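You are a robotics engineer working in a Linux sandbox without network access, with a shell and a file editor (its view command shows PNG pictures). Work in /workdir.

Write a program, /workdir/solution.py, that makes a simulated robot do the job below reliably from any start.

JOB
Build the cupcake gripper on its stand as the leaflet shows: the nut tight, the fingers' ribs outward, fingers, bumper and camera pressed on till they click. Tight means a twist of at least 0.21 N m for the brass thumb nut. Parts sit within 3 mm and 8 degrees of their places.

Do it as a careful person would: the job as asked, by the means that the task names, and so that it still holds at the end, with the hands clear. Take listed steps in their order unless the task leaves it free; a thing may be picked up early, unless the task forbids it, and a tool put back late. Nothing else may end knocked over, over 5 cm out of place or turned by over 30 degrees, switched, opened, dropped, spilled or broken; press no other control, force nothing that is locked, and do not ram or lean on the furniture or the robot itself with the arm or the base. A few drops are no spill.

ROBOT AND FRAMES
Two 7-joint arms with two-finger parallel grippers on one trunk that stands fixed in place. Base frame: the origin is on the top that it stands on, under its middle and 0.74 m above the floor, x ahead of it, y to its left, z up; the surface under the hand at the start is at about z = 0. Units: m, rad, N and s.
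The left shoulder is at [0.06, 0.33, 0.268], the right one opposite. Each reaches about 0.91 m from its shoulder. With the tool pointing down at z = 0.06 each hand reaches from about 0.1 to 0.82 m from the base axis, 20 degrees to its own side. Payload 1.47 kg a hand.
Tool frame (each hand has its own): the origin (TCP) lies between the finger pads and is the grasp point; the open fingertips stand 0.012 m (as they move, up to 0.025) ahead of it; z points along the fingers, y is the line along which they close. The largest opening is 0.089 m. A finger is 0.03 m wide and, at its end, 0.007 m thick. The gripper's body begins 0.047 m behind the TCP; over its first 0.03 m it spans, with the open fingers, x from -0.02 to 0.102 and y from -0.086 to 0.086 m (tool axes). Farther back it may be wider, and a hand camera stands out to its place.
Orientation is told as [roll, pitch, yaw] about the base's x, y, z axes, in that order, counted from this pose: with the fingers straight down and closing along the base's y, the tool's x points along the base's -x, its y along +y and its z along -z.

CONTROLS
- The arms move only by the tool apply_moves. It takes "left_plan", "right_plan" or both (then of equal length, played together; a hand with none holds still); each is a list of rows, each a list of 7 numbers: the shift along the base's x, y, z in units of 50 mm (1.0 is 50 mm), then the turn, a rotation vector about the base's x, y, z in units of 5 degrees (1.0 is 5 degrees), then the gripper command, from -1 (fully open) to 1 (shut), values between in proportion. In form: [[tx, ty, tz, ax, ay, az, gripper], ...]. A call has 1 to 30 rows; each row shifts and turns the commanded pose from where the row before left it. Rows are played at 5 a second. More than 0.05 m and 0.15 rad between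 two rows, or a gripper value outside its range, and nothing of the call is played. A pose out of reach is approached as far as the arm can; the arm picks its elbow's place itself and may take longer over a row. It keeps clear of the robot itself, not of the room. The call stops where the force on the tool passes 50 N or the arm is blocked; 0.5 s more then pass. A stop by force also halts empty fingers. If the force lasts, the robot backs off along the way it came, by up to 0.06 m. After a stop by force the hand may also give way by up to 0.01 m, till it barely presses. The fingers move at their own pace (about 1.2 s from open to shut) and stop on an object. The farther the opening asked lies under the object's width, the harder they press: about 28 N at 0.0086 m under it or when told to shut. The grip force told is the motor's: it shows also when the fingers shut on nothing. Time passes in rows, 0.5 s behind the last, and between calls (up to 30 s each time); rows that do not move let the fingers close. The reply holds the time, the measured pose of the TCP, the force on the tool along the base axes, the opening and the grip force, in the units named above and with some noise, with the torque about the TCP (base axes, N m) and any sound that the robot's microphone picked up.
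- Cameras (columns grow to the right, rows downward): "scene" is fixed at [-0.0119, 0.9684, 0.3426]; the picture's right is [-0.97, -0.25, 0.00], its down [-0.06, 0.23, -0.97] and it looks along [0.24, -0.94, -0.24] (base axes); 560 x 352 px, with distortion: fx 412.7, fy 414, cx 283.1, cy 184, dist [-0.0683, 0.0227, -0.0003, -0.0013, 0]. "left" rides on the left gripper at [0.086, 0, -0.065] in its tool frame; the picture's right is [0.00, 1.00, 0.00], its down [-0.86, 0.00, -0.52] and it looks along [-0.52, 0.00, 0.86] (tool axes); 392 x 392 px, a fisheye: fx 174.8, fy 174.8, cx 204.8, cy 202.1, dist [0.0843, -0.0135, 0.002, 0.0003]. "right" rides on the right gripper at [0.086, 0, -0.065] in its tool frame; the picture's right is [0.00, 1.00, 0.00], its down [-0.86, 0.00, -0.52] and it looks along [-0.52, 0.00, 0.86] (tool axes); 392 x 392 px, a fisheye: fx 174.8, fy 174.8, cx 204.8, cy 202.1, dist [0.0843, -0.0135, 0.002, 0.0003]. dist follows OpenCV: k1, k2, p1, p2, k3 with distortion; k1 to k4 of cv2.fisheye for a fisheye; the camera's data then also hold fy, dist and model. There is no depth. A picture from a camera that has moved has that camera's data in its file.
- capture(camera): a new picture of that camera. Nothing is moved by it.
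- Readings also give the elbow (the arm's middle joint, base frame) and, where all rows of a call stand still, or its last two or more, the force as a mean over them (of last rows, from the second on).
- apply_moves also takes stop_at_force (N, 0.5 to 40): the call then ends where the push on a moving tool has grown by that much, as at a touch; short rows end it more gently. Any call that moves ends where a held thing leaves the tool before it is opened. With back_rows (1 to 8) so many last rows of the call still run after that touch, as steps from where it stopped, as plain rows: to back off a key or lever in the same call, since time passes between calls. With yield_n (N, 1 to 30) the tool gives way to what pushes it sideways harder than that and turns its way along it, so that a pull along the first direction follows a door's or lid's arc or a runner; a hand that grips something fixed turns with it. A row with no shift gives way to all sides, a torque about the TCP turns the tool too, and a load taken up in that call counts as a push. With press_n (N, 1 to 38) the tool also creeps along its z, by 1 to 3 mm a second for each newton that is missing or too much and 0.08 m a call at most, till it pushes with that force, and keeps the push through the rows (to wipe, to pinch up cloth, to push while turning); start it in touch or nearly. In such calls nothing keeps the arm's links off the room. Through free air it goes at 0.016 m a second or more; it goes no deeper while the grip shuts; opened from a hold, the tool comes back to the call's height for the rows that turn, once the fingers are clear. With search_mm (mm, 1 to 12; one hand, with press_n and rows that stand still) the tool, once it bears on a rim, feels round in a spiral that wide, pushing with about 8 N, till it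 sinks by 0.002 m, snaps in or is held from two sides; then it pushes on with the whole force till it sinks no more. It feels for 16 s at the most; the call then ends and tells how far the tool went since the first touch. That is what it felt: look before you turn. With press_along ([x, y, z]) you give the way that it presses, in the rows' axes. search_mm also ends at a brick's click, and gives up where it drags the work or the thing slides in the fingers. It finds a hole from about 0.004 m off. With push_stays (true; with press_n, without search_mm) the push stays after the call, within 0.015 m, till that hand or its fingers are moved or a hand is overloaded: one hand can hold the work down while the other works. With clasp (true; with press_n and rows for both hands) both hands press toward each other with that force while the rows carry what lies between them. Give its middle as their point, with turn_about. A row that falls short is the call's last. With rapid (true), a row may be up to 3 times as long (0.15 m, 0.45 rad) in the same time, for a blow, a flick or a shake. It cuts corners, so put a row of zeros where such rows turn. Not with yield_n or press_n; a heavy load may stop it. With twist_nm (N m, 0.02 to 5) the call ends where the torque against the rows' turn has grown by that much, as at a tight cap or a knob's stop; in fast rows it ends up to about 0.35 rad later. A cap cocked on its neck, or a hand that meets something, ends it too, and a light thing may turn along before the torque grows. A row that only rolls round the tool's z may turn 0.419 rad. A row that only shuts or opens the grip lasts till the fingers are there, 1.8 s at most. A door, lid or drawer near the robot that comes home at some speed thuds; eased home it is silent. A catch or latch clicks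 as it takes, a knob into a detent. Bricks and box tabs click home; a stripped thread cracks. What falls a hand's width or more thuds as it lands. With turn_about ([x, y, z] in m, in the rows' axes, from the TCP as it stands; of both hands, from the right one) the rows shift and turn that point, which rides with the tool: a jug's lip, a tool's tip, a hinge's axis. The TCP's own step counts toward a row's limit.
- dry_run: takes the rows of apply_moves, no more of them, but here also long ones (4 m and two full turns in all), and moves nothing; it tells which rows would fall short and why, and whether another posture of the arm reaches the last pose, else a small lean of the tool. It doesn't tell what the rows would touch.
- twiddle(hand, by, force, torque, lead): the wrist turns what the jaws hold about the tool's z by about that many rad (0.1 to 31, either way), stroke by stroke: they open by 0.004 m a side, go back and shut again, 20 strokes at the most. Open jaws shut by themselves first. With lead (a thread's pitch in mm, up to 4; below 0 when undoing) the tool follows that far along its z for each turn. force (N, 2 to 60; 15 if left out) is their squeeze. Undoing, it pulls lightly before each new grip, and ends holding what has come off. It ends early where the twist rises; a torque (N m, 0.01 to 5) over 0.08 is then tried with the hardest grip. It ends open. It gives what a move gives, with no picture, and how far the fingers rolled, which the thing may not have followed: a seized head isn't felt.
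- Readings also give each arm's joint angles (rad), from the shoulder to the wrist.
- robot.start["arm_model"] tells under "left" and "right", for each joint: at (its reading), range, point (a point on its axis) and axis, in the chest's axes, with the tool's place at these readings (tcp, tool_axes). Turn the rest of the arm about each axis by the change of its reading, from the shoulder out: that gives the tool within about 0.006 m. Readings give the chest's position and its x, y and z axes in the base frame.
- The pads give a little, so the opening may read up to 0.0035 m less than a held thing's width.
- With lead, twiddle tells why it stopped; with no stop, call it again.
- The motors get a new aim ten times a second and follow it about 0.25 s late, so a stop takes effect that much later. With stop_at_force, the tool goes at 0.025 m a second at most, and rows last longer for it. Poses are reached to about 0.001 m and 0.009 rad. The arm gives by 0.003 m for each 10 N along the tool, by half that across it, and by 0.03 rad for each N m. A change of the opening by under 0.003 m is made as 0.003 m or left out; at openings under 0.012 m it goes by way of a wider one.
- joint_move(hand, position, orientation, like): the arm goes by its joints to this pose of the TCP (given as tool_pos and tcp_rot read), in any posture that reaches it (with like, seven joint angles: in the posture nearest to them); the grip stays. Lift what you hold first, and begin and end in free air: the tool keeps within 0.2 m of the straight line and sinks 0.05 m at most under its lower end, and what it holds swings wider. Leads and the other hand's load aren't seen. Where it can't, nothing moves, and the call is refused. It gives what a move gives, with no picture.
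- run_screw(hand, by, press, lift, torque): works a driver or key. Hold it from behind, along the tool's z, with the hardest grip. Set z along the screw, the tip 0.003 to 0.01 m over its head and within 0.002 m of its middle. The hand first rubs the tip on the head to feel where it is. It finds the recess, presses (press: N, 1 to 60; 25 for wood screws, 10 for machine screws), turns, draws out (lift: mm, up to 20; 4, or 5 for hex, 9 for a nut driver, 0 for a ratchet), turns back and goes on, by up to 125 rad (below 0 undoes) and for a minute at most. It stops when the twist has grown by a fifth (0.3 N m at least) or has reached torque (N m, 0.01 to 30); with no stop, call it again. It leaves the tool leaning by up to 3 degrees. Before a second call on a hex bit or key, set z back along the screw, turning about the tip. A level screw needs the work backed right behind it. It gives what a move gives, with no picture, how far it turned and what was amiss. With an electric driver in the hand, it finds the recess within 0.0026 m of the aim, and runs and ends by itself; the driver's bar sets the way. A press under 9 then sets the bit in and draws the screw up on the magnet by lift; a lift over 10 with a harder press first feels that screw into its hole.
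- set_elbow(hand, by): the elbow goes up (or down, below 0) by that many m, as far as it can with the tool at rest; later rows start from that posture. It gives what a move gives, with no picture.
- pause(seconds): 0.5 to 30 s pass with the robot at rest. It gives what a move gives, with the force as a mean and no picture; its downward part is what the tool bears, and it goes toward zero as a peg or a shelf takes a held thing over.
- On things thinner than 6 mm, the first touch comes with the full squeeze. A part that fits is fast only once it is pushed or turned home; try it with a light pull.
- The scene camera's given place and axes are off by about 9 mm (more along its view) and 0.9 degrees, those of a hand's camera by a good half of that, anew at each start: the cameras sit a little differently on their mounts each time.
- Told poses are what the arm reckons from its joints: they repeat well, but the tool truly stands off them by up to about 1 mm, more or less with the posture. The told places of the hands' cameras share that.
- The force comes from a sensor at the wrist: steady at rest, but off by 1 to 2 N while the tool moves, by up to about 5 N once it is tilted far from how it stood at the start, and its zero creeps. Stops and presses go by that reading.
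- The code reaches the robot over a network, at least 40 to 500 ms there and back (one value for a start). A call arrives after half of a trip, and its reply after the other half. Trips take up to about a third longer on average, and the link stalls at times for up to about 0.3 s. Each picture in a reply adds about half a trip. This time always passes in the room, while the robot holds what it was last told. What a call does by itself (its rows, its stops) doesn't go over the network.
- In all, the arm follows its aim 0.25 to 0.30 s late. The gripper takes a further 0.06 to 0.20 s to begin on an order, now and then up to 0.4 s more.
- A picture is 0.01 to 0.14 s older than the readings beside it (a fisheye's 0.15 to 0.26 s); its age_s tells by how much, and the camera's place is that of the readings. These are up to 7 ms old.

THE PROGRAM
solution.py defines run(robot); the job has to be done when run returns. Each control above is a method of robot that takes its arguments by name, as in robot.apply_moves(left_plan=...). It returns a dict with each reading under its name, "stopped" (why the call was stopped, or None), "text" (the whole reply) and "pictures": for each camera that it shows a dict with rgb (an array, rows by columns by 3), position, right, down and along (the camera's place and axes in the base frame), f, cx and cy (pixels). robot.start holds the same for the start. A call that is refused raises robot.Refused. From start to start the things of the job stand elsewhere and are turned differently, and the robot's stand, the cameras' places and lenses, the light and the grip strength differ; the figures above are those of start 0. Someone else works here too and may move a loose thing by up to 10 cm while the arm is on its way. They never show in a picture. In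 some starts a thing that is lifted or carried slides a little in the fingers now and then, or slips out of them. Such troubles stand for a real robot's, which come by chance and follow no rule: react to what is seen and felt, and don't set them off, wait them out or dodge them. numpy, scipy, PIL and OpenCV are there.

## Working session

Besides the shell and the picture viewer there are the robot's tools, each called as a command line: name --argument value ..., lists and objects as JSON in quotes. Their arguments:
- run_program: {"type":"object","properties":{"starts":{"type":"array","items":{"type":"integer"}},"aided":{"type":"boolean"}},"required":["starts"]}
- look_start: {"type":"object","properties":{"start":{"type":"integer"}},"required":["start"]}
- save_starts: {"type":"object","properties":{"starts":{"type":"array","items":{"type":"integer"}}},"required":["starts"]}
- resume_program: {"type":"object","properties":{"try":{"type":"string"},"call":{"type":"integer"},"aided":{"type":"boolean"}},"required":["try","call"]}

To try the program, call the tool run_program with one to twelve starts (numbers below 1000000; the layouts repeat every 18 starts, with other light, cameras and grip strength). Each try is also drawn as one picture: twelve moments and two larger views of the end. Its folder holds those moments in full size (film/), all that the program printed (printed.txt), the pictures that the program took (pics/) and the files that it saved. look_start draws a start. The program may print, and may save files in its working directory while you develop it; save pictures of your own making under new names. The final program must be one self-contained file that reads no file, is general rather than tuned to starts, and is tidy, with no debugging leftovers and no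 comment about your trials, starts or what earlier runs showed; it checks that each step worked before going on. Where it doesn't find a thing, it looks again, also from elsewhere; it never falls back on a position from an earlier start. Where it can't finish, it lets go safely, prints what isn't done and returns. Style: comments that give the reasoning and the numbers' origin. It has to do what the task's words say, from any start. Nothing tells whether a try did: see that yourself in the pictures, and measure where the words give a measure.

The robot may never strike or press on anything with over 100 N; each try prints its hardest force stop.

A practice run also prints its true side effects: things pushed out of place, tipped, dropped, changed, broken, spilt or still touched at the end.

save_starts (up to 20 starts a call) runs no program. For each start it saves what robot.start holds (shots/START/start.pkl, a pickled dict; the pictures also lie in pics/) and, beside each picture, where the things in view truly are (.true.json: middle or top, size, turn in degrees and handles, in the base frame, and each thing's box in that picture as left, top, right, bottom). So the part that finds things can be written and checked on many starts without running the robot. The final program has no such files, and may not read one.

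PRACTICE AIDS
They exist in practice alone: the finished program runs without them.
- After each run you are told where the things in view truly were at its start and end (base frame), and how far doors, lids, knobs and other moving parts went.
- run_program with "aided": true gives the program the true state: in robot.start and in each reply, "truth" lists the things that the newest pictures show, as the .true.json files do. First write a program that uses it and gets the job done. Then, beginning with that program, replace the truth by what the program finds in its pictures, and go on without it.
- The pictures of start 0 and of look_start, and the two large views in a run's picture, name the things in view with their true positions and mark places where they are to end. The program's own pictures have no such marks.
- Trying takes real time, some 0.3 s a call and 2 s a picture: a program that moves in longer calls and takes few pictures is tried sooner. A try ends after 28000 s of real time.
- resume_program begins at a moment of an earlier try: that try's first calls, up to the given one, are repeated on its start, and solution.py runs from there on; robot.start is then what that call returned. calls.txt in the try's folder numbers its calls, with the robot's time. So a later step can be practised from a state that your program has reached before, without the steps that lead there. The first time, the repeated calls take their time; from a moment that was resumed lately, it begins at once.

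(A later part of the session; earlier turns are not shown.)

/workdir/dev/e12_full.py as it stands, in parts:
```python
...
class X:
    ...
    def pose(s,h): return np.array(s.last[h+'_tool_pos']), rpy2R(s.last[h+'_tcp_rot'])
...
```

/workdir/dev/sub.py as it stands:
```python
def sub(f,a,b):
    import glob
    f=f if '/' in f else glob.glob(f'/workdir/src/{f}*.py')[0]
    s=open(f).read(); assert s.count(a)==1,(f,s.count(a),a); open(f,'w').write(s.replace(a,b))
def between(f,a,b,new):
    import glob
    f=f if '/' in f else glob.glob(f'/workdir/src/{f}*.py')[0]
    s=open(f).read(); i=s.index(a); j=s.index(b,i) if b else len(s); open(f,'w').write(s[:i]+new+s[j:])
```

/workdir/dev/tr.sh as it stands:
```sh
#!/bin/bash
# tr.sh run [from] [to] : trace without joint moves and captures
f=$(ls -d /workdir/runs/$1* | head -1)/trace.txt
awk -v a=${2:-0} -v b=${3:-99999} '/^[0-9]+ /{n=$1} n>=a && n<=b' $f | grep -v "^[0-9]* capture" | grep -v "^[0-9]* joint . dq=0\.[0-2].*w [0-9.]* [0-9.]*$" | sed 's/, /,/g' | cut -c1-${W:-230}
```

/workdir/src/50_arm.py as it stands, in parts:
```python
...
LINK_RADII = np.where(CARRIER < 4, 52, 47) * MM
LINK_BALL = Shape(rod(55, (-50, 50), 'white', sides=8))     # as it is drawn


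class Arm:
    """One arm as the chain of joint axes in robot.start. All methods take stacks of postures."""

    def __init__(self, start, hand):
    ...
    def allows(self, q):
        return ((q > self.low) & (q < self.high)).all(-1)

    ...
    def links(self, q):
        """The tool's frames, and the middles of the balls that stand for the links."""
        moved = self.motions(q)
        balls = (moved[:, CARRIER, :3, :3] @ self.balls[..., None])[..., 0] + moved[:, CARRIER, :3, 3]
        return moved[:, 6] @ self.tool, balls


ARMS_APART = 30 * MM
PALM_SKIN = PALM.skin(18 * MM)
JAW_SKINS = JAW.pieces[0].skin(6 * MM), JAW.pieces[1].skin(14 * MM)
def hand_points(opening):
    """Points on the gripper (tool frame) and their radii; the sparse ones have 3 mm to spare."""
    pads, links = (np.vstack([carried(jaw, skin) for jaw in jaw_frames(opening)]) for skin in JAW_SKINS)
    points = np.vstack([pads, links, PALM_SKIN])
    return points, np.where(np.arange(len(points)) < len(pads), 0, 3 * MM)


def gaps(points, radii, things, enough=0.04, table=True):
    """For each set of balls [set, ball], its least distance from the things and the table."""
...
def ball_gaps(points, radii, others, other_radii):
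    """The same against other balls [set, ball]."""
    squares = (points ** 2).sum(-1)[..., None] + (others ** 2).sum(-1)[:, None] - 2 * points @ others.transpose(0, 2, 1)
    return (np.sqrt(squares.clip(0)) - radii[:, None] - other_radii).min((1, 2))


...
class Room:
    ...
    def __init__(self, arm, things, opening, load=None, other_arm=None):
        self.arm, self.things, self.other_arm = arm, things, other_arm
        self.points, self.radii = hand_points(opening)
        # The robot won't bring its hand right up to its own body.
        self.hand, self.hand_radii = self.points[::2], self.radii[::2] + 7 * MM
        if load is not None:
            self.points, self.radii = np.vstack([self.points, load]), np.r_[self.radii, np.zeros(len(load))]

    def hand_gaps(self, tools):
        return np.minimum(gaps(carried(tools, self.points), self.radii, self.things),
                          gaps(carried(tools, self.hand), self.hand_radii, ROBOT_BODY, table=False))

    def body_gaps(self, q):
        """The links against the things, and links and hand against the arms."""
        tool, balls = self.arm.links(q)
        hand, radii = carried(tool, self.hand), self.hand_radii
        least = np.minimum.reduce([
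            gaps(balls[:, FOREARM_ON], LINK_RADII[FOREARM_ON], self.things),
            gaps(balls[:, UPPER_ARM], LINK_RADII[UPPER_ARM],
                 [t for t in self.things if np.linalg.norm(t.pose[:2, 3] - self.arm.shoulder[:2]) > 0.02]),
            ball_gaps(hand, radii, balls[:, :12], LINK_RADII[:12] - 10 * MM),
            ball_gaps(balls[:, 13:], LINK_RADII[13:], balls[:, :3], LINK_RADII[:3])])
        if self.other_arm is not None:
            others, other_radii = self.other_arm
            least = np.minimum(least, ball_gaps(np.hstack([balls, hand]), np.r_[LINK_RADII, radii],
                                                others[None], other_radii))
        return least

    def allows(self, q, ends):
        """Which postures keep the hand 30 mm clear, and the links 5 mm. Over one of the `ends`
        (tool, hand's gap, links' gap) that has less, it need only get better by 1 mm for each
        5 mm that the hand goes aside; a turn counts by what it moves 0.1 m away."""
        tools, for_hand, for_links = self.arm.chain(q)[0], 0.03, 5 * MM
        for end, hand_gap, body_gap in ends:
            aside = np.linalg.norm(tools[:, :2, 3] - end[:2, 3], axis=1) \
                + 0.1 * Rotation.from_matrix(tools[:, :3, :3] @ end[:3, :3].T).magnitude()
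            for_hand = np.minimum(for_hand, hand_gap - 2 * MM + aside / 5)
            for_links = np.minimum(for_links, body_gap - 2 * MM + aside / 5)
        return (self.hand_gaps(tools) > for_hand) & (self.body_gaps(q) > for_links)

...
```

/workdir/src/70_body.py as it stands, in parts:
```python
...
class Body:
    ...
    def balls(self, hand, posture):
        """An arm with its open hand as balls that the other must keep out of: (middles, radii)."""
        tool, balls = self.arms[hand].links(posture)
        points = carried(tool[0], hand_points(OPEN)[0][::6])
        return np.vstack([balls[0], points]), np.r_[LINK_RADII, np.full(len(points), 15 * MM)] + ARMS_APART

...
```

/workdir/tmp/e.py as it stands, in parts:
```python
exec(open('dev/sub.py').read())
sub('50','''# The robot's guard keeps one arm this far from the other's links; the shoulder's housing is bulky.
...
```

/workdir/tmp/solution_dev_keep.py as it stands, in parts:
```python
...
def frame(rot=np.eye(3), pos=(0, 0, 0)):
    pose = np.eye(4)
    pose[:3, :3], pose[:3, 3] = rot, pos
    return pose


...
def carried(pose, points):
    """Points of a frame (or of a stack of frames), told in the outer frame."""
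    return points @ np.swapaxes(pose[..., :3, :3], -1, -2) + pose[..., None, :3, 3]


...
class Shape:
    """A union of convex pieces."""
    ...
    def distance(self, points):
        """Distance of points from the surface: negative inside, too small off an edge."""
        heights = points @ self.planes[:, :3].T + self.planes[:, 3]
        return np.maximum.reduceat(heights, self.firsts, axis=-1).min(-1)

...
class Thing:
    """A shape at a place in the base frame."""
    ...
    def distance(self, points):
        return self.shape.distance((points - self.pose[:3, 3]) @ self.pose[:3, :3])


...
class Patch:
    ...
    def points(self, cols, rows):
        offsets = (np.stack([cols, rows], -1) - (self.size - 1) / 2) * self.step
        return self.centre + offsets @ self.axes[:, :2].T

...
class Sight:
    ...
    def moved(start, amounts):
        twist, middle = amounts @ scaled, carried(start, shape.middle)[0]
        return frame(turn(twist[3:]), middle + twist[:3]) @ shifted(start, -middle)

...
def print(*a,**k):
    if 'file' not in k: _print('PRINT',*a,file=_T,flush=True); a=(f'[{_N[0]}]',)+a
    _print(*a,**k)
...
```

```bash
cd /workdir && export OMP_NUM_THREADS=1 && python3 - <<'E'
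exec(open('dev/sub.py').read())
sub('50',"""        balls = (moved[:, CARRIER, :3, :3] @ self.balls[..., None])[..., 0] + moved[:, CARRIER, :3, 3]
        return moved[:, 6] @ self.tool, balls
""","""        carriers = moved[:, CARRIER]
        return moved[:, 6] @ self.tool, (carriers[..., :3, :3] @ self.balls[..., None])[..., 0] + carriers[..., :3, 3]
""")
E
python3 tmp/meet.py | cut -c1-170
```

```text
016_start2/ 146 r would meet the other arm; | link 23 4 -4 hand 8 body [(107, 9, 119), (72, 23, 60), (61, 7, 386), (367, 25, 305)]
016_start2/ 149 r would meet the other arm; | link 23 3 -8 hand 20 body [(104, 9, 113), (70, 23, 57), (58, 7, 384), (357, 25, 295)]
016_start2/ 150 r would meet the other arm; | link 23 3 -8 hand 19 body [(104, 9, 113), (70, 23, 57), (58, 7, 384), (357, 25, 295)]
016_start2/ 151 r would meet the other arm; | link 23 3 -8 hand 19 body [(104, 9, 113), (70, 23, 57), (58, 7, 384), (357, 25, 295)]
016_start2/ 155 r would meet the other arm; | link 23 3 -7 hand 29 body [(101, 9, 110), (68, 25, 56), (55, 7, 383), (349, 25, 287)]
016_start4/ 212 l would meet the other arm; | link 24 3 12 hand 12 body [(114, 9, 148), (53, 7, 469), (100, 23, 74), (327, 25, 262)]
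016_start4/ 513 l would meet the robot's body; | link 20 1 58 hand 61 body [(43, 21, 114), (44, 7, 415), (36, 25, 26), (358, 13, 235)]
016_start5/ 306 l would meet the other arm; | link 24 2 0 hand 23 body [(102, 8, 154), (34, 7, 471), (71, 25, 51), (310, 25, 229)]
016_start6/ 679 l would meet the other arm; | link 23 4 9 hand 1 body [(116, 9, 117), (61, 7, 419), (87, 23, 77), (319, 25, 253)]
016_start9/ 292 l would meet the other arm; | link 23 3 4 hand 23 body [(105, 9, 109), (58, 7, 424), (83, 23, 76), (266, 7, 336)]
018_start10 199 r blocked (upper arm on somethin | link 2 0 474 hand 746 body [(227, 9, 659), (536, 18, 710), (75, 7, 622), (-12, 11, 33)]
018_start10 208 r blocked (upper arm on somethin | link 2 0 474 hand 743 body [(231, 9, 657), (538, 18, 707), (76, 7, 619), (-10, 11, 31)]
018_start10 213 r blocked (upper arm on somethin | link 2 0 475 hand 735 body [(248, 9, 640), (535, 18, 690), (78, 7, 602), (1, 13, 19)]
018_start10 221 r blocked (forearm on something  | link 4 6 456 hand 744 body [(193, 8, 651), (492, 17, 701), (82, 7, 616), (1, 11, 35)]
018_start10 233 r blocked (forearm on something  | link 4 6 459 hand 751 body [(199, 8, 669), (494, 17, 725), (81, 7, 639), (-2, 11, 48)]
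018_start10 241 r blocked (forearm on something  | link 4 6 456 hand 753 body [(193, 8, 675), (489, 17, 725), (82, 7, 639), (-4, 11, 49)]
018_start10 248 r blocked (upper arm on somethin | link 2 0 474 hand 739 body [(234, 9, 647), (530, 18, 697), (77, 7, 609), (-7, 11, 26)]
018_start10 254 r blocked (forearm on something  | link 4 6 453 hand 744 body [(186, 8, 651), (484, 17, 701), (82, 7, 616), (2, 11, 34)]
018_start10 267 r blocked (forearm on something  | link 4 6 460 hand 753 body [(201, 8, 665), (499, 17, 723), (81, 7, 636), (1, 11, 47)]
018_start10 278 r blocked (forearm on something  | link 4 6 458 hand 754 body [(198, 8, 674), (495, 17, 724), (82, 7, 637), (-1, 11, 46)]
018_start10 285 r blocked (upper arm on somethin | link 2 0 474 hand 740 body [(227, 9, 651), (531, 18, 701), (76, 7, 614), (-15, 11, 31)]
018_start10 292 r blocked (forearm on something  | link 4 6 454 hand 743 body [(187, 8, 653), (484, 17, 703), (82, 7, 619), (1, 11, 36)]
018_start12 425 r would meet the robot's body; | link 25 0 118 hand 82 body [(132, 25, 101), (86, 25, 31), (38, 7, 407), (217, 11, 343)]
018_start12 426 r would meet the robot's body; | link 25 0 118 hand 82 body [(132, 25, 101), (86, 25, 31), (38, 7, 407), (217, 11, 343)]
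018_start12 427 r would meet the robot's body; | link 25 0 118 hand 82 body [(132, 25, 101), (86, 25, 31), (38, 7, 407), (217, 11, 343)]
018_start12 431 r would meet the robot's body; | link 25 0 118 hand 82 body [(132, 25, 101), (86, 25, 31), (38, 7, 407), (217, 11, 343)]
018_start12 435 r would meet the robot's body; | link 25 1 145 hand 91 body [(115, 7, 105), (84, 25, 34), (53, 7, 414), (233, 11, 320)]
018_start12 436 r would meet the robot's body; | link 25 1 145 hand 91 body [(115, 7, 105), (84, 25, 34), (53, 7, 414), (233, 11, 320)]
018_start12 437 r would meet the robot's body; | link 25 1 145 hand 91 body [(115, 7, 105), (84, 25, 34), (53, 7, 414), (233, 11, 320)]
018_start16 282 r would meet the robot's body; | link 9 11 341 hand 589 body [(78, 9, 236), (380, 9, 554), (37, 7, 21), (226, 23, 231)]
018_start16 297 r would meet the robot's body; | link 4 6 463 hand 597 body [(177, 9, 245), (528, 9, 561), (43, 17, 16), (231, 23, 186)]
```

```bash
cd /workdir && export OMP_NUM_THREADS=1 && cat > tmp/meet2.py <<'E'
exec(open('dev/rep.py').read())
import re
rows=[]
for f in sorted(glob.glob('runs/01[5-8]*/trace.txt')+glob.glob('runs/0[2-9]*/trace.txt')):
    for l in open(f):
        m=re.match(r'(\d+) apply (.) .* p (\[.*?\]) r (\[.*?\]) .* w ([0-9.]+) (.*)',l)
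        if not m: continue
        p=np.array(eval(m[3]))/1000
        if p[0]>0.3: continue
        T=frame(Rotation.from_euler('xyz',np.radians(eval(m[4]))).as_matrix()@FINGERS_DOWN,p)
        P=hand_points(float(m[5])/1000)[0]; H=carried(T,P); d=np.array([t.distance(H) for t in ROBOT_BODY]); k,i=np.unravel_index(d.argmin(),d.shape)
        met="robot's body" in m[6]
        if met or d.min()<0.035: rows.append((k,met,round(d.min()*1000),f[5:16],m[1],m[2],(P[i]*1000).round().tolist(),(H[i]*1000).round().tolist()))
last=None
for r in sorted(rows,key=lambda r:(r[0]>0,r[3],r[2])):
    key=(r[0],r[1],r[3],tuple(np.round(np.array(r[6])/15)))
    if key!=last: print(*r)
    last=key
E
python3 tmp/meet2.py | head -60
```

```text
0 False 5 015_start0/ 198 l [-58.0, -16.0, -83.0] [75.0, -20.0, 119.0]
0 False 31 015_start0/ 201 l [-15.0, 26.0, 22.0] [101.0, -61.0, 67.0]
0 False 33 015_start0/ 441 r [-58.0, -16.0, -119.0] [103.0, 57.0, 147.0]
0 False 34 015_start0/ 440 r [-58.0, -16.0, -83.0] [104.0, 56.0, 123.0]
0 False 18 015_start1/ 94 r [-12.0, -55.0, -40.0] [83.0, 50.0, 93.0]
0 False 19 015_start1/ 96 r [-24.0, -49.0, -49.0] [89.0, 39.0, 90.0]
0 False 24 015_start1/ 92 r [-6.0, -48.0, -27.0] [91.0, 56.0, 128.0]
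0 False 25 015_start1/ 97 r [-12.0, -45.0, -39.0] [93.0, 50.0, 140.0]
0 False 16 015_start2/ 134 r [-58.0, -16.0, -83.0] [86.0, -1.0, 125.0]
0 False 35 015_start2/ 129 r [-24.0, -49.0, -49.0] [98.0, 47.0, 150.0]
0 False 5 015_start3/ 194 l [-58.0, -16.0, -83.0] [75.0, -25.0, 109.0]
0 False 6 015_start3/ 430 l [113.0, 18.0, -85.0] [76.0, 8.0, 121.0]
0 False 20 015_start3/ 191 l [-24.0, -49.0, -49.0] [88.0, 21.0, 135.0]
0 False 33 015_start3/ 94 r [8.0, -68.0, -51.0] [94.0, 65.0, 103.0]
0 False 18 016_start1/ 292 r [-12.0, -55.0, -40.0] [83.0, 50.0, 93.0]
0 False 19 016_start1/ 291 r [-24.0, -49.0, -49.0] [89.0, 39.0, 102.0]
0 False 19 016_start1/ 293 r [-12.0, -55.0, -40.0] [82.0, 51.0, 81.0]
0 False 19 016_start1/ 294 r [-24.0, -49.0, -49.0] [89.0, 38.0, 90.0]
0 False 24 016_start1/ 288 r [-15.0, -44.0, -27.0] [94.0, 49.0, 128.0]
0 False 25 016_start1/ 125 r [113.0, 18.0, -85.0] [95.0, 28.0, 140.0]
0 False 25 016_start1/ 295 r [-12.0, -45.0, -39.0] [93.0, 51.0, 140.0]
0 False 30 016_start1/ 124 r [108.0, 4.0, -76.0] [100.0, 16.0, 143.0]
0 False 15 016_start2/ 130 r [-58.0, -16.0, -83.0] [85.0, 1.0, 125.0]
0 False 35 016_start2/ 126 r [-12.0, -55.0, -40.0] [105.0, 59.0, 141.0]
0 False 35 016_start2/ 134 r [-24.0, -49.0, -49.0] [97.0, 47.0, 150.0]
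0 False 20 016_start4/ 151 l [29.0, 49.0, -85.0] [90.0, -51.0, 125.0]
0 False 21 016_start4/ 148 l [28.0, 49.0, -78.0] [91.0, -52.0, 130.0]
0 False 21 016_start4/ 150 l [29.0, 49.0, -85.0] [90.0, -53.0, 126.0]
0 False 34 016_start4/ 153 l [15.0, 34.0, -25.0] [104.0, -66.0, 126.0]
0 False 35 016_start4/ 146 l [15.0, 44.0, -27.0] [105.0, -57.0, 128.0]
0 False 31 016_start5/ 376 l [30.0, 49.0, -99.0] [101.0, -63.0, 121.0]
0 False 32 016_start5/ 374 l [8.0, 68.0, -51.0] [102.0, -38.0, 130.0]
0 False 32 016_start5/ 377 l [22.0, 49.0, -121.0] [102.0, -61.0, 133.0]
0 False 9 016_start6/ 157 r [-15.0, 12.0, 25.0] [79.0, 38.0, 73.0]
0 False 10 016_start6/ 486 r [24.0, 49.0, -49.0] [80.0, -16.0, 69.0]
0 False 12 016_start6/ 155 r [-58.0, 16.0, -83.0] [58.0, 26.0, 127.0]
0 False 12 016_start6/ 488 r [6.0, 28.0, -21.0] [82.0, -43.0, 100.0]
0 False 15 016_start6/ 484 r [8.0, 66.0, -50.0] [82.0, 9.0, 60.0]
0 False 16 016_start6/ 153 r [-25.0, 3.0, -60.0] [83.0, 48.0, 110.0]
0 False 16 016_start6/ 483 r [8.0, 66.0, -50.0] [82.0, 8.0, 59.0]
0 False 18 016_start6/ 63 l [113.0, -18.0, -85.0] [88.0, -23.0, 121.0]
0 False 21 016_start6/ 481 r [15.0, 27.0, 24.0] [91.0, -37.0, 55.0]
0 False 23 016_start6/ 151 r [-15.0, 22.0, 23.0] [93.0, 33.0, 74.0]
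0 False 34 016_start8/ 295 l [113.0, 18.0, -85.0] [104.0, -14.0, 138.0]
0 False 11 016_start9/ 163 l [113.0, 18.0, -85.0] [11.0, -38.0, 126.0]
0 False 16 016_start9/ 160 l [108.0, 4.0, -76.0] [-1.0, -48.0, 129.0]
0 False 16 016_start9/ 161 l [113.0, 18.0, -85.0] [11.0, -38.0, 138.0]
0 False 16 016_start9/ 162 l [108.0, 4.0, -76.0] [-1.0, -48.0, 129.0]
0 False 16 016_start9/ 165 l [113.0, 18.0, -85.0] [11.0, -38.0, 186.0]
0 False 29 016_start9/ 81 l [-58.0, -16.0, -83.0] [99.0, -57.0, 136.0]
0 False 4 018_start0/ 213 l [-58.0, -16.0, -83.0] [74.0, -8.0, 110.0]
0 False 32 018_start0/ 216 l [-25.0, 3.0, -60.0] [102.0, -35.0, 147.0]
0 False 32 018_start0/ 420 r [-58.0, -16.0, -83.0] [102.0, 54.0, 124.0]
0 False 33 018_start0/ 208 l [-25.0, 23.0, -60.0] [97.0, -55.0, 148.0]
0 False 33 018_start0/ 421 r [-58.0, -16.0, -83.0] [103.0, 53.0, 123.0]
0 False 13 018_start11 532 l [15.0, 41.0, -27.0] [-118.0, 42.0, 62.0]
0 False 14 018_start11 400 l [-8.0, 64.0, -50.0] [71.0, -46.0, 103.0]
0 False 14 018_start11 531 l [15.0, 36.0, -14.0] [-116.0, 46.0, 61.0]
0 False 14 018_start11 533 l [15.0, 41.0, -27.0] [-119.0, 42.0, 62.0]
0 False 15 018_start11 401 l [-8.0, 64.0, -50.0] [72.0, -47.0, 103.0]
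```

```bash
cd /workdir && export OMP_NUM_THREADS=1 && python3 tmp/meet2.py | awk '$1>0 || $2=="True"' | head -50
```

```text
2 True 26 016_start4/ 513 l [-27.0, 49.0, -72.0] [123.0, -267.0, 36.0]
2 False 28 016_start4/ 511 l [-28.0, 49.0, -78.0] [126.0, -268.0, 33.0]
1 False 23 016_start5/ 194 r [113.0, 18.0, -85.0] [102.0, 275.0, 139.0]
2 False 24 016_start6/ 628 r [-15.0, 29.0, 23.0] [142.0, -353.0, 28.0]
2 False 24 016_start6/ 629 r [-15.0, 19.0, 25.0] [145.0, -344.0, 27.0]
2 False 31 016_start6/ 626 r [-15.0, 29.0, 23.0] [150.0, -357.0, 35.0]
2 False 35 016_start6/ 101 r [113.0, 18.0, -85.0] [138.0, -305.0, 237.0]
1 True 31 018_start12 425 r [8.0, 66.0, -50.0] [102.0, 265.0, 97.0]
1 False 31 018_start12 428 r [8.0, 66.0, -50.0] [102.0, 265.0, 97.0]
1 True 31 018_start12 431 r [8.0, 66.0, -50.0] [102.0, 265.0, 97.0]
1 False 32 018_start12 423 r [8.0, 66.0, -50.0] [103.0, 265.0, 98.0]
1 False 34 018_start12 257 r [113.0, -18.0, -85.0] [121.0, 278.0, 113.0]
1 True 34 018_start12 435 r [8.0, 66.0, -50.0] [114.0, 270.0, 79.0]
1 False 34 018_start12 438 r [8.0, 66.0, -50.0] [114.0, 270.0, 79.0]
1 False 35 018_start12 259 r [113.0, -18.0, -85.0] [122.0, 277.0, 173.0]
2 False 16 018_start16 296 r [-15.0, -16.0, 25.0] [138.0, -326.0, 21.0]
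2 True 16 018_start16 297 r [-15.0, -16.0, 25.0] [138.0, -326.0, 25.0]
2 False 19 018_start16 295 r [-15.0, -26.0, 22.0] [139.0, -315.0, 23.0]
2 True 21 018_start16 282 r [101.0, 18.0, -63.0] [128.0, -325.0, 153.0]
2 False 21 018_start16 283 r [101.0, 18.0, -63.0] [127.0, -324.0, 152.0]
2 False 25 018_start16 293 r [-15.0, -26.0, 22.0] [146.0, -315.0, 32.0]
1 False 18 018_start17 228 l [15.0, -29.0, 23.0] [103.0, 398.0, 23.0]
1 False 22 018_start17 230 l [15.0, -19.0, 25.0] [96.0, 407.0, 21.0]
1 False 24 018_start17 231 l [101.0, -18.0, -63.0] [78.0, 398.0, 204.0]
1 False 25 018_start17 225 l [15.0, -29.0, 23.0] [109.0, 402.0, 33.0]
```

```bash
cd /workdir && export OMP_NUM_THREADS=1 && python3 - <<'E'
exec(open('dev/sub.py').read())
sub('50',"ARMS_APART = 30 * MM\nPALM_SKIN = PALM","PALM_SKIN = PALM")
sub('50',"""LINK_BALL = Shape(rod(55, (-50, 50), 'white', sides=8))     # as it is drawn
""","""LINK_BALL = Shape(rod(55, (-50, 50), 'white', sides=8))     # as it is drawn
LINK_SPARE = 8 * MM     # the leaflet's place is known to about that
# The robot's own guard stops an arm 12 mm from a link, and a hand 78 mm from a column's axis.
GUARD = 14 * MM
GUARDED = [Thing(Shape(rod(75, (0, 330), 'white', sides=16)), column.pose) for column in ROBOT_BODY[1:]]
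""")
sub('50',"""        # The robot won't bring its hand right up to its own body.
        self.hand, self.hand_radii = self.points[::2], self.radii[::2] + 7 * MM
""","""        self.hand, self.hand_radii = self.points[::2], self.radii[::2]
""")
sub('50',"self.hand_radii, ROBOT_BODY, table=False))","self.hand_radii, GUARDED, table=False))")
between('50',"        hand, radii = carried(tool, self.hand), self.hand_radii","    def allows(self, q, ends)","""        hand, radii = carried(tool, self.hand), LINK_RADII + LINK_SPARE
        shoulder, inner, wrist = CARRIER < 2, CARRIER < 4, CARRIER == 5
        aside = [t for t in self.things if np.linalg.norm(t.pose[:2, 3] - self.arm.shoulder[:2]) > 0.02]
        least = np.minimum.reduce([
            gaps(balls[:, ~shoulder], radii[~shoulder], self.things + GUARDED),
            gaps(balls[:, shoulder], radii[shoulder], aside),
            ball_gaps(hand, self.hand_radii, balls[:, inner], LINK_RADII[inner] + GUARD),
            ball_gaps(balls[:, wrist], radii[wrist], balls[:, shoulder], LINK_RADII[shoulder] + GUARD)])
        if self.other_arm is not None:
            others, other_radii = self.other_arm
            least = np.minimum(least, ball_gaps(np.hstack([balls, hand]), np.r_[radii, self.hand_radii],
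                                                others[None], other_radii))
        return least

""")
sub('70',"np.full(len(points), 15 * MM)] + ARMS_APART","np.full(len(points), 25 * MM)] + GUARD")
E
cat dev/plantest.py | head -50; W=220 dev/tr.sh 018_start14 112 160 | sed 's/Tz [-0-9.]*//' | grep -v "^[0-9]* joint"
```

```text
exec(open('dev/load.py').read())
import time,os
from maps import things
STANDS={6:(0.29,-0.08,0),7:(0.56,-0.037,-90),8:(0.34,0.07,0),9:(0.29,-0.02,45),10:(0.56,-0.037,-90),11:(0.262,0.007,45)}
def world(n):
    T=things(n); b=[t for t in T if 'board' in t['name']]; lf=[t for t in T if 'leaf' in t['name']][0]
    if b: a=(b[0]['yaw']+90)*DEG; S=np.array(b[0]['centre'])-turn(a*EZ)@[-0.09,0.235,0]
    else: a=STANDS[n][2]*DEG; S=np.array([*STANDS[n][:2],0])
    stand=Thing(STAND,flat(S[0],S[1],a-135*DEG)); board=Thing(BOARD,flat(S[0],S[1],a)@flat(-0.09,0.235,np.pi/2))
    leaf=Thing(LEAFLET,flat(*lf['centre'][:2],(lf['yaw']+90)*DEG)@frame(pos=(-0.0965,0,0)))
    return stand,board,leaf,[Part(*truepose(t),0) for t in T if 'leaf' not in t['name'] and 'board' not in t['name']]
class Fake:
    def __init__(s,st): s.start=st
def setup(n):
    j=Job(Fake(pickle.load(open(f'shots/{n}/start.pkl','rb')))); s=j.scene
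    s.stand,s.board,s.leaflet,s.parts=world(n)
    L=carried(inverse(s.stand.pose@flat(0,0,135*DEG)),CELLS.reshape(-1,3)).reshape(CELLS.shape)
    s.bare=(L[...,0]<0.4)&(abs(L[...,1])<0.55)&(L[...,0]>-0.5)
    return j
def desc(m,k,t):
    lean=np.arccos(-m.take.tool[2,2].clip(-1,1))/DEG
    return f"{m.take.hand[0]}{'' if m.final else 'p%d'%k.pinches.index(m.pinch)}{'/%d'%lean if lean>3 else ''}{'(c%.1f)'%m.take.cost if m.take.cost>1.5 else ''}{'(C%.1f)'%m.leave.cost if m.leave.cost>1.5 else ''}{'(t%.0f)'%t if t>6 else ''}{'' if m.final else ','}"
def simulate(n,stop_on_fail=False):
    j=setup(n); s=j.scene; line=f'{n}:'; t0=time.process_time()
    for step in STEPS:
        k=step.kind; passed=[]
        while True:
            C=[p for p in s.of_kind(k,False) if p not in passed]
            if not C: break
            P=min(C,key=lambda p:np.linalg.norm(p.middle-s.stand.pose[:3,3])); line+=' '+k.name[:3]+'['
            for it in range(6):
                t=time.process_time(); m=j.planner(P).next_move(P,step,j.seats(step))
                if m is None:
                    line+=f'FAIL@{P.middle.round(3)}(t{time.process_time()-t:.0f})'; passed.append(P)
                    if stop_on_fail: return j,P,step
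                    break
                line+=desc(m,k,time.process_time()-t); P.pose=m.goal; os.environ.get('V') and print(line,flush=True)
                if m.final: P.pose=shifted(m.goal,(step.seat-step.depth)*EZ); P.fitted=True; passed=[]; break
            else: line+='LOOP'; passed.append(P)
            line+=']'
    print(line,round(time.process_time()-t0),flush=True)
if __name__=='__main__':
  for n in map(int,sys.argv[1:]): simulate(n)
112 apply l n=5 d=[0.0,0.0,60.0] g=0.11 p [293.5,-129.0,168.6] r [0.1,0.1,179.7] F [0.1,0.0,0.1]  w 40.1 0.2
INSPECT True mount@[298.1,-129.4,87.0] y180 r0 d0.17 [0.95 0.94]  truth[-0.1,0.4,-0.0] yaw180.0 tilt0 hub hub@[340.3,-129.5,73.5] y-0 r0 d0.16  truth[-0.3,-0.5,0.5] yaw90.0 tilt0
STATE 113 mount
CHOSE mount@[94.2,15.6,19.0] y59 r0 d0.22 right pinch0 lean35 open44 cost1.7/0.9 final=False goal[382.4,38.6,0.0] cpu23
124 apply r n=3 d=[0.0,0.0,0.0] g=0.02 p [117.8,54.3,81.5] r [-0.2,34.8,59.1] F [0.0,0.4,0.0]  w 43.5 0.0
    ~ mount@[94.1,15.7,19.0] y60 r0 d0.16 by 0.3  truth[-0.1,-0.7,0.0] yaw59.0 tilt0
126 apply r stop_a=5 n=5 d=[-14.3,-23.4,-39.3] g=0.02 p [103.2,30.7,42.5] r [0.1,35.1,59.6] F [-0.1,0.5,0.0]  w 43.5 0.0
127 apply r stop_a=5 n=6 d=[-3.2,-5.7,-10.1] g=0.02 p [100.4,26.0,32.5] r [0.1,35.1,59.6] F [-0.1,0.5,0.2]  w 43.5 0.1
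128 apply r stop_a=5 n=2 d=[-0.4,-1.0,-0.1] g=0.02 p [100.3,24.8,32.6] r [0.1,35.0,59.6] F [0.0,0.3,0.2]  w 43.5 0.1
129 apply r n=3 d=[0.0,0.0,0.0] g=1.0 p [100.4,24.9,32.6] r [0.1,35.0,59.5] F [-0.1,0.4,0.4]  w 24.1 28.2
130 apply r n=5 d=[8.8,15.6,57.0] g=1.0 p [108.5,40.4,89.4] r [0.0,35.0,59.9] F [-0.3,0.3,-0.1]  w 0.0 11.7 stopped in row 5 (right hand): the held thing left the tool
PRINT Trying again: the mount is no longer held as it was.
131 apply r stop_a=5 n=5 d=[0.0,0.0,60.0] g=1.0 p [108.5,40.5,149.5] r [-0.1,35.0,59.9] F [-0.1,0.4,0.0]  w 0.0 15.8
132 apply r n=3 d=[0.0,0.0,0.0] g=-0.35 p [108.5,40.5,149.3] r [-0.1,35.0,59.9] F [-0.2,0.4,0.0]  w 59.8 0.0
    + new mount@[66.6,41.3,19.0] y-18 r0 d0.28  truth[-2.6,-2.3,-7.0] yaw72.0 tilt90
STATE 135 mount
    ~ mount@[172.9,156.4,19.0] y-53 r0 d0.20 by 8.1  truth[0.1,0.6,-0.0] yaw-53.0 tilt0
    ~ mount@[62.2,40.4,19.0] y-172 r0 d0.27 by 54.0  truth[1.8,-1.4,-7.0] yaw72.0 tilt90
CHOSE mount@[172.9,156.4,19.0] y-53 r0 d0.20 right pinch0 lean0 open44 cost0.2/0.5 final=True goal[385.3,-129.5,68.0] cpu31
139 apply r n=3 d=[0.0,0.0,0.0] g=0.02 p [174.8,154.0,100.8] r [0.0,-0.1,127.3] F [-0.3,0.1,0.2]  w 43.9 0.0
    ~ mount@[171.9,157.5,19.0] y-53 r0 d0.17 by 1.5  truth[1.1,-0.5,0.0] yaw-53.0 tilt0
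141 apply r stop_a=5 n=5 d=[-0.6,1.3,-47.9] g=0.02 p [174.5,155.7,53.1] r [0.0,-0.1,127.3] F [-0.2,0.2,0.3]  w 43.9 0.1
142 apply r stop_a=5 n=6 d=[-0.3,-0.4,-12.2] g=0.02 p [173.0,154.5,41.6] r [0.0,-0.1,127.3] F [-0.4,0.2,0.3]  w 43.5 0.1
143 apply r stop_a=5 n=2 d=[1.2,0.8,-0.7] g=0.02 p [174.7,155.9,40.5] r [0.0,-0.1,127.3] F [-0.2,0.1,0.1]  w 43.9 0.0
144 apply r stop_a=5 n=2 d=[-0.5,-0.6,0.4] g=0.02 p [174.4,154.8,40.5] r [0.1,0.3,127.5] F [-0.2,0.1,0.1]  w 43.5 0.0
145 apply r n=3 d=[0.0,0.0,0.0] g=1.0 p [174.4,154.9,40.7] r [0.0,0.3,127.5] F [-0.2,0.2,0.4]  w 24.1 27.9
146 apply r n=6 d=[-0.2,0.4,60.2] g=1.0 p [174.3,155.6,100.9] r [0.0,0.3,127.5] F [-0.2,0.2,-0.2]  w 24.1 27.7
149 apply r stop_a=5 n=4 d=[0.4,-0.2,-32.7] g=1.0 p [385.7,-129.9,129.8] r [-0.2,0.3,-179.8] F [-0.2,0.0,0.0]  w 24.1 28.4
150 apply r stop_a=5 n=2 d=[0.7,0.4,-0.3] g=1.0 p [386.8,-129.2,129.4] r [-0.3,-0.1,179.7] F [-0.3,0.2,-0.1]  w 24.1 27.8
    HELD mount@[382.9,-129.1,107.9] y-0 r0 d0.00 tilt0  truth[2.1,0.1,0.1] yaw0.0 tilt0
152 apply r stop_a=4 n=10 d=[-0.4,-0.3,-21.9] g=1.0 p [387.9,-129.0,119.7] r [0.0,0.1,-179.8] F [-0.6,0.2,2.1]  w 24.1 27.5 stopped in row 7 (right hand): FORCE
153 apply r press_=[0,0,-1] press_=8 n=6 d=[0.0,0.0,0.0] g=1.0 p [388.0,-129.0,118.2] r [0.0,0.4,-179.8] F [-0.6,0.2,7.8]  w 24.1 28.0
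154 apply r press_=[0,0,-1] press_=10 search=3 n=6 d=[0.0,0.0,0.0] g=1.0 p [384.7,-128.8,108.3] r [-0.1,-0.9,-179.9] F [-0.7,-0.2,1.6]  w 24.1 28.1 the right tool went since the first touch: [-0.0033,0.0003,-0.00
155 apply r n=3 d=[0.0,0.0,0.0] g=0.11 p [384.7,-128.8,108.3] r [-0.1,-0.9,-179.8] F [-0.3,0.3,0.3]  w 40.1 0.0
156 apply r n=5 d=[0.0,0.0,60.0] g=0.11 p [384.7,-128.8,168.3] r [-0.1,-0.9,-179.8] F [-0.3,0.2,0.2]  w 40.1 0.1
INSPECT True mount@[382.6,-128.2,87.0] y2 r0 d0.17 [0.94 1.  ]  truth[-0.6,-0.8,-0.0] yaw0.0 tilt0 hub hub@[340.3,-129.5,73.5] y2 r0 d0.16  truth[-0.3,-0.5,0.5] yaw92.0 tilt0
STATE 157 mount
PRINT Not finished: no mount was found that a hand can take.
```

```bash
cd /workdir && export OMP_NUM_THREADS=1 && (python3 dev/plantest.py 0 1 2 3 4 5 6 7 8 > tmp/p1.txt 2>&1 & python3 dev/plantest.py 10 9 11 12 13 14 15 16 17 > tmp/p2.txt 2>&1; wait); cat tmp/p1.txt tmp/p2.txt | sed 's/ hub\[.\]//; s/ mou\[.\]//g; s/ dis\[.\]//; s/ nut\[.\]//; s/ bum\[.\]//' | cut -c1-420
```

```text
0: mou[rp0/9,r] mou[l(c1.5)] mou[lp0/20(c3.0),r] dis[lp3(c1.9)(C1.5),r] fin[lp1,rp1/25(C1.7),r] fin[rp1,lp1/25(C1.9),r] fin[rp1/24(C2.1),l] fin[rp1/24(C2.1),l] cam[lp0/45,l/15] 24
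1: fin[rp1,lp1/25(C1.6),r] fin[rp1/24(C2.5),l] fin[rp1/24(C2.0),l] fin[rp1(c3.2),lp1/25(C2.1),r] cam[rp1/28(C1.5),l/15] 20
2: mou[lp2,l] fin[rp1,lp1/25(C1.7),l] fin[rp1/24(C2.1),l] fin[lp1/24(C2.0),r] fin[lp1/24(C2.0),r] cam[rp0/45(c1.6),l/15] 19
3: bum[lp4,r] fin[lp1,rp1/25(C2.0),l] fin[lp1,rp1/25(C2.1),l] fin[lp1/24(C2.0),r] fin[lp1/24(C2.1),l] cam[lp0/24,l/15] 25
4: mou[rp0/20,r] mou[lp2,l] fin[rp1/24(C2.5),l] fin[lp1/24(c2.2)(C1.9),l] fin[rp1/24(c3.2)(C2.2),l] fin[rp1(c3.3),lp1/25(C1.7),r] cam[lp0/45(c2.0),l/15] 23
5: mou[l(c3.3)] fin[lp1/24(C2.0),r] fin[lp1/24(C2.0),l] fin[lp1/24(C2.0),r] fin[rp1/24(c3.1)(C2.1),l] cam[rp11/65(c2.4),l/15] 19
6: mou[lp2,r] mou[rp0,r] fin[rp3/9,lp1/25(C2.0),r] fin[lp2/45(c2.4),l] fin[lp1/24(C2.1),l] fin[lp1/24(c1.7)(C2.2),l] cam[rp0/45(C1.8),l/15] 28
7: hub[r(c2.0)] mou[rp2/45(c3.5),l] fin[lp2/55(c2.2),r] fin[rp1,rp1/25(C1.7),l] fin[rp1/24(C1.6),l] fin[lp1/24(C2.0),l] cam[lp12/9,lp0/34,r/15] 32
8: mou[rp0,r] mou[lp0/20(c3.5),r] fin[lp1/24(C2.0),r] fin[rp1/24(C2.1),l] fin[rp1/24(C2.1),l] fin[rp1/24(c2.0)(C2.1),l] cam[lp11/28,l/15] 27
10: mou[lp0/9,l] mou[lp0/20(c2.1),l] mou[rp2/45(c3.2),l] dis[lp1,l] fin[rp1/24(C2.2),r] fin[rp1/24(C2.2),l] fin[lp1/24,l] fin[lp1/24,l] cam[lp0/45,r/15] 26
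9: fin[lp1,rp1/25(C2.3),l] fin[rp1/24(C2.4),l] fin[rp1/24(C2.3),l] fin[rp1/24(C1.6),l] cam[rp0/45(c1.9),l/15] 21
11: mou[lp2,l] mou[lp0/45(c1.7)(t28),l] fin[lp1,rp1/25(C2.2),l] fin[lp1/24(C1.9),l] fin[lp1/24(C1.9),l] fin[rp1/24(C2.1),l] cam[rp0/45(c2.1),l/15] 50
12: mou[l(c1.5)] fin[lp1,rp1/25(C3.4),l] fin[lp1/24(C2.2),r] fin[rp2/45,l] fin[rp1/24(C3.4),l] cam[lp0/45(c2.0),r/15] 26
13: mou[rp2,r] fin[lp1,rp1/25(C2.1),r(c1.8)] fin[lp1/24(C2.0),r] fin[rp1/24(C2.1),l] fin[lp2/34(c2.6)(C1.6),l] cam[rp0/34,l/15] 22
14: mou[rp0/20(c2.3),r] fin[rp1/24(C1.6),r] fin[rp1/24(C1.6),r] fin[lp1/24(C2.0),r] fin[lp1,rp2/55(c5.3),r] cam[rp0/34(C1.5),l/15] 27
15: mou[l(c2.3)] mou[r(c2.2)] dis[rp2(C2.3),r(c2.3)] fin[rp1/24(C2.2),l] fin[rp1/10(C2.0),lp1/25(C4.3),r(c1.8)] fin[rp1/24(c1.6)(C2.2),l] fin[rp1/24(c1.8)(C2.2),l] cam[rp0/24(C1.7),r/15] 31
16: dis[rp0/9(c3.4),l] bum[lp2/20,l] fin[rp1/10,lp2/25,l] fin[rp1/24,l] fin[rp1/24(C2.2),r] fin[rp1/24(C2.2),r(c2.2)] cam[rp0/55(c3.4),l/15(c1.6)] 36
17: mou[r(c1.7)] mou[lp0/34,r] fin[lp1/24(C2.0),r] fin[lp1/24(C2.0),r] fin[lp1,lp1/25(C2.0),r] fin[lp1/24(C2.0),r] cam[rp0/55(c3.1)(t16),l/15] 38
```

```bash
cd /workdir && cat src/45_scene.py; W=180 dev/tr.sh 018_start12 190 206 | sed 's/ r \[[^]]*\]//; s/Tz [-0-9.]*//' | grep -v "^[0-9]* joint"
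```

```text
# --------------------------------------------------------------------------
# What is known of the table
# --------------------------------------------------------------------------

CELL = 0.02
CELLS = np.stack(np.meshgrid(np.arange(-0.24, 1.0, CELL), np.arange(-0.8, 0.81, CELL), [0.0], indexing='ij'), -1)[:, :, 0]
SIGHT_RANGE = 0.6       # from farther off the nut is under 8 pixels wide
WORKPLACE = 0.62        # radius about the stand; beyond it are other tables, with other jobs' parts
CLOSE = 0.27            # from nearer than this a part's place is good to 1 or 2 mm


class Scene:
    """The fixed things and the parts, kept up to date with every picture."""

    def __init__(self):
        self.stand = self.leaflet = self.board = None
        self.parts = []
        self.seen = np.zeros(CELLS.shape[:2], bool)     # searched for parts
        self.bare = np.zeros(CELLS.shape[:2], bool)     # seen to be table top

    def things(self, *without):
        fixed = [self.stand, self.board] + ([self.leaflet, Thing(BENCH, self.leaflet.pose)] if self.leaflet else [])
        return ROBOT_BODY + [t for t in fixed + self.parts if t and t not in without]

    def of_kind(self, kind, fitted=None):
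        return [p for p in self.parts if p.kind is kind and fitted in (None, p.fitted)]

    def missing(self):
        return [kind for kind in KINDS.values() if len(self.of_kind(kind)) < kind.count]

    def in_range(self, points):
        return np.linalg.norm((points - self.stand.middle)[..., :2], axis=-1) < WORKPLACE

    def update(self, view):
        if self.board is None:
            self.board = find_board([view], self.things())
        for part in [p for p in self.parts if not p.fitted]:
            if not self.follow(part, view):
                self.parts.remove(part)
        self.discover(view)

    def sight(self, view, kind, spot, without=None, level=0.0):
        return Sight(view, spot, kind.shape.radius + 0.03, kind.paints, self.things(without), level)

    def follow(self, part, view):
        """Corrects a part's pose by a view; False if that shows it isn't there."""
        kind, distance = part.kind, np.linalg.norm(part.middle - view.eye)
        if distance > SIGHT_RANGE or (part.middle - view.eye) @ view.pose[:3, 2] < 0.3 * distance:
            return True
        sight = self.sight(view, kind, part.middle, part)
        match, visible = sight.agreement(kind.shape, part.pose)
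        distance /= min(1, visible + 0.3)       # a view of half of it is worth less
        if visible < 0.4 or distance > max(part.seen_from, 0.2):
            return visible * (0.45 - match) < 0.15      # the more of it shows, the better it has to match
        pose = refine([sight], kind.shape, part.pose, freedoms_of(kind, part.pose))[0]
        # From afar a part is easily taken the wrong way round: decide that anew when nearer.
        if sight.agreement(kind.shape, pose)[0] < 0.85 or distance < 0.8 * part.seen_from:
            rests = sorted({kind.rest_of(part.pose), *([] if part.handled else kind.usual)})
            pose = self.recognise(sight, kind, part.middle, rests)
        if pose is None:
            return visible * (0.6 - match) < 0.15
        part.pose, part.seen_from = kind.twin(pose, part.pose), distance
        return True

    def follow_hub(self, view):
        """The hub has about 2 degrees of play on the stand, and all that is on it turns along."""
        riders, axis = [p for p in self.parts if p.fitted and p.kind.name != 'camera'], self.stand.pose
        whole = Shape(*[Piece(carried(inverse(axis) @ p.pose, piece.corners) / MM, piece.paint)
                        for p in riders for piece in p.shape.pieces])
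        sight = Sight(view, riders[0].middle, 0.095, ['orange'], self.things(*riders), riders[0].pose[2, 3])
        pose = refine([sight], whole, axis)[0]
        play = yaw_of(inverse(axis) @ pose)
        if sight.agreement(whole, pose)[0] > 0.55 and abs(play) < 6 * DEG:
            for rider in riders:
                rider.pose = axis @ flat(0, 0, play) @ inverse(axis) @ rider.pose

    def shows_fitted(self, part, view):
        """False if a view shows that a fitted part isn't in its place."""
        self.follow_hub(view)
        sight = self.sight(view, part.kind, part.middle, part, level=part.pose[2, 3] + 0.012)
        match, visible = sight.agreement(part.shape, part.pose)
        return match > 0.5 or visible < 0.2

    def recognise(self, sight, kind, spot, rests):
        """The pose of a part near a spot, or None. Other rests must fit clearly better."""
        pose, cost = identify([sight], kind, spot, rests)
        others = [r for r in range(len(kind.rests)) if r not in rests]
        near = np.linalg.norm(spot - sight.patch.view.eye) < CLOSE
        if others and 0.45 < sight.agreement(kind.shape, pose)[0] < (0.88 if near else 0.7):
            other, other_cost = identify([sight], kind, spot, others)
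            pose = other if other_cost < 0.7 * cost else pose
        match, visible = sight.agreement(kind.shape, pose)
        return pose if match > 0.7 and visible > 0.45 else None

    def discover(self, view):
        """Looks for new parts: about as much paint as one or a few would show, with table around it."""
        patch, free = map_of(view, 12 * MM, view.eye[2] / 200, self.things())
        points = patch.points(*np.indices(free.shape)[::-1])
        free &= (np.linalg.norm(points - view.eye, axis=-1) < SIGHT_RANGE) & self.in_range(points)
        table = patch.evidence('table') > 0.5
        self.note_cells(patch, free, table)
        for kind in KINDS.values():
            if len(self.of_kind(kind, fitted=True)) == kind.count:
                continue
            labels, _ = ndimage.label(ndimage.binary_opening(free & (patch.evidence(kind.paints[0]) > 0.5)))
            for index in np.nonzero(np.bincount(labels.ravel())[1:] * patch.step ** 2 > 0.15 * kind.shape.radius ** 2)[0]:
                blob = labels == index + 1
                away = cv2.distanceTransform((~blob).astype(np.uint8), cv2.DIST_L2, 3) * patch.step
                around = free & (away > 6 * MM) & (away < 25 * MM)
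                if blob.sum() * patch.step ** 2 > 10 * kind.shape.radius ** 2 or table[around].sum() < 0.5 * around.sum() + 5:
                    continue
                spot = patch.points(*np.argwhere(blob & free).mean(0)[::-1]) if (blob & free).any() else None
                pose = None if spot is None else self.recognise(self.sight(view, kind, spot), kind, spot, kind.usual)
                if pose is not None and gaps(carried(pose[None], kind.skin), 0, self.things(), table=False)[0] > -8 * MM:
                    self.parts.append(Part(kind, pose, max(np.linalg.norm(spot - view.eye), 0.2)))
                    free &= ~patch.cover(self.parts[-1:], 4 * MM)

    def note_cells(self, patch, free, table):
        cols, rows = np.round(patch.spots(CELLS.reshape(-1, 3) + 12 * MM * EZ)).astype(int).T
        inside = (np.minimum(cols, rows) >= 0) & (np.maximum(cols, rows) < patch.size)
        whole = cv2.distanceTransform(free.astype(np.uint8), cv2.DIST_L2, 3) * patch.step > CELL / 2
        for cells, mask in ((self.seen, whole), (self.bare, free & table)):
            cells.ravel()[inside] |= mask[rows[inside], cols[inside]]

    def clearance(self, *without):
        """How far each cell is from the nearest thing, up to 0.13 m."""
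        points = CELLS.reshape(-1, 1, 3) + 8 * MM * EZ
        return gaps(points, 0, self.things(*without), 0.13, table=False).reshape(CELLS.shape[:2])

    def free_spots(self, part):
        """Other places to set a part down: on the table, with room around them, near the stand."""
        room = self.clearance(part)
        on_table = ndimage.binary_erosion(ndimage.binary_fill_holes(self.bare | (room < 0.04)), iterations=3)
        scores = room - 0.25 * np.linalg.norm(CELLS - self.stand.pose[:3, 3], axis=-1)
        good = on_table & (room > part.kind.shape.radius + 0.015) & (CELLS[..., 0] > 0.15) \
            & (np.linalg.norm(CELLS, axis=-1) < 0.65) & (np.linalg.norm(CELLS - part.middle, axis=-1) > 0.05)
        spots = []
        for cell in CELLS[good][np.argsort(-scores[good])]:
            if len(spots) < 6 and all(np.linalg.norm(cell - spot) > 0.09 for spot in spots):
                spots.append(cell)
        return spots
    ~ nut@[233.0,245.5,8.0] y0 r0 d0.18 by 1.3  truth[-1.0,0.5,-0.0] yaw-56.0 tilt0
191 apply r stop_a=5 n=5 d=[-0.4,-1.2,-48.1] g=-0.11 p [232.9,245.7,40.9] F [0.5,-0.8,0.0]  w 49.3 0.0
192 apply r stop_a=5 n=6 d=[-0.2,0.2,-12.2] g=-0.11 p [233.2,245.7,28.9] F [0.2,-0.7,0.0]  w 49.3 0.1
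193 apply r n=3 d=[0.0,0.0,0.0] g=1.0 p [233.1,245.7,29.1] F [0.0,-0.5,0.2]  w 29.6 27.8
194 apply r n=5 d=[-0.4,0.2,59.6] g=1.0 p [232.6,245.5,88.7] F [0.2,-0.4,-1.2]  w 29.6 27.8
197 apply r stop_a=5 n=4 d=[0.5,-0.1,-31.8] g=1.0 p [362.0,92.8,158.7] F [0.3,-0.6,-0.6]  w 29.6 27.6
198 apply r stop_a=5 n=2 d=[-0.9,0.2,0.2] g=1.0 p [361.0,92.9,159.6] F [0.1,-0.6,-1.0]  w 29.6 27.9
199 apply r stop_a=5 n=2 d=[0.1,0.1,-0.7] g=1.0 p [360.9,93.8,158.9] F [0.1,-0.6,-0.9]  w 29.6 28.1
    HELD nut@[361.2,93.6,138.0] y-30 r0 d0.00 tilt0  truth[0.8,0.4,-0.0] yaw-87.0 tilt1
201 apply r stop_a=4 n=13 d=[0.2,-0.8,-28.0] g=1.0 p [361.2,93.1,152.2] F [0.4,-0.5,0.2]  w 29.6 27.1 stopped in row 5 (right hand): FORCE
202 apply r press_=[0,0,-1] press_=8 n=6 d=[0.0,0.0,0.0] g=1.0 p [361.9,94.0,151.6] F [0.6,-2.0,7.0]  w 29.3 28.2
203 apply r press_=[0,0,-1] press_=8 search=3 n=6 d=[0.0,0.0,0.0] g=1.0 p [361.7,93.5,143.6] F [0.4,-0.2,0.7]  w 28.4 28.2 the right tool went since the 
204 apply r press_=[0,0,-1] press_=8 search=5 n=6 d=[0.0,0.0,0.0] g=1.0 p [361.3,92.6,143.0] F [0.3,-0.2,0.2]  w 28.1 28.0 the right tool went since the 
205 apply r n=5 d=[0.0,0.0,47.7] g=1.0 p [361.0,92.8,190.8] F [0.3,-0.4,-0.8]  w 28.1 28.2
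PRINT Trying again: the nut did not go home.
```

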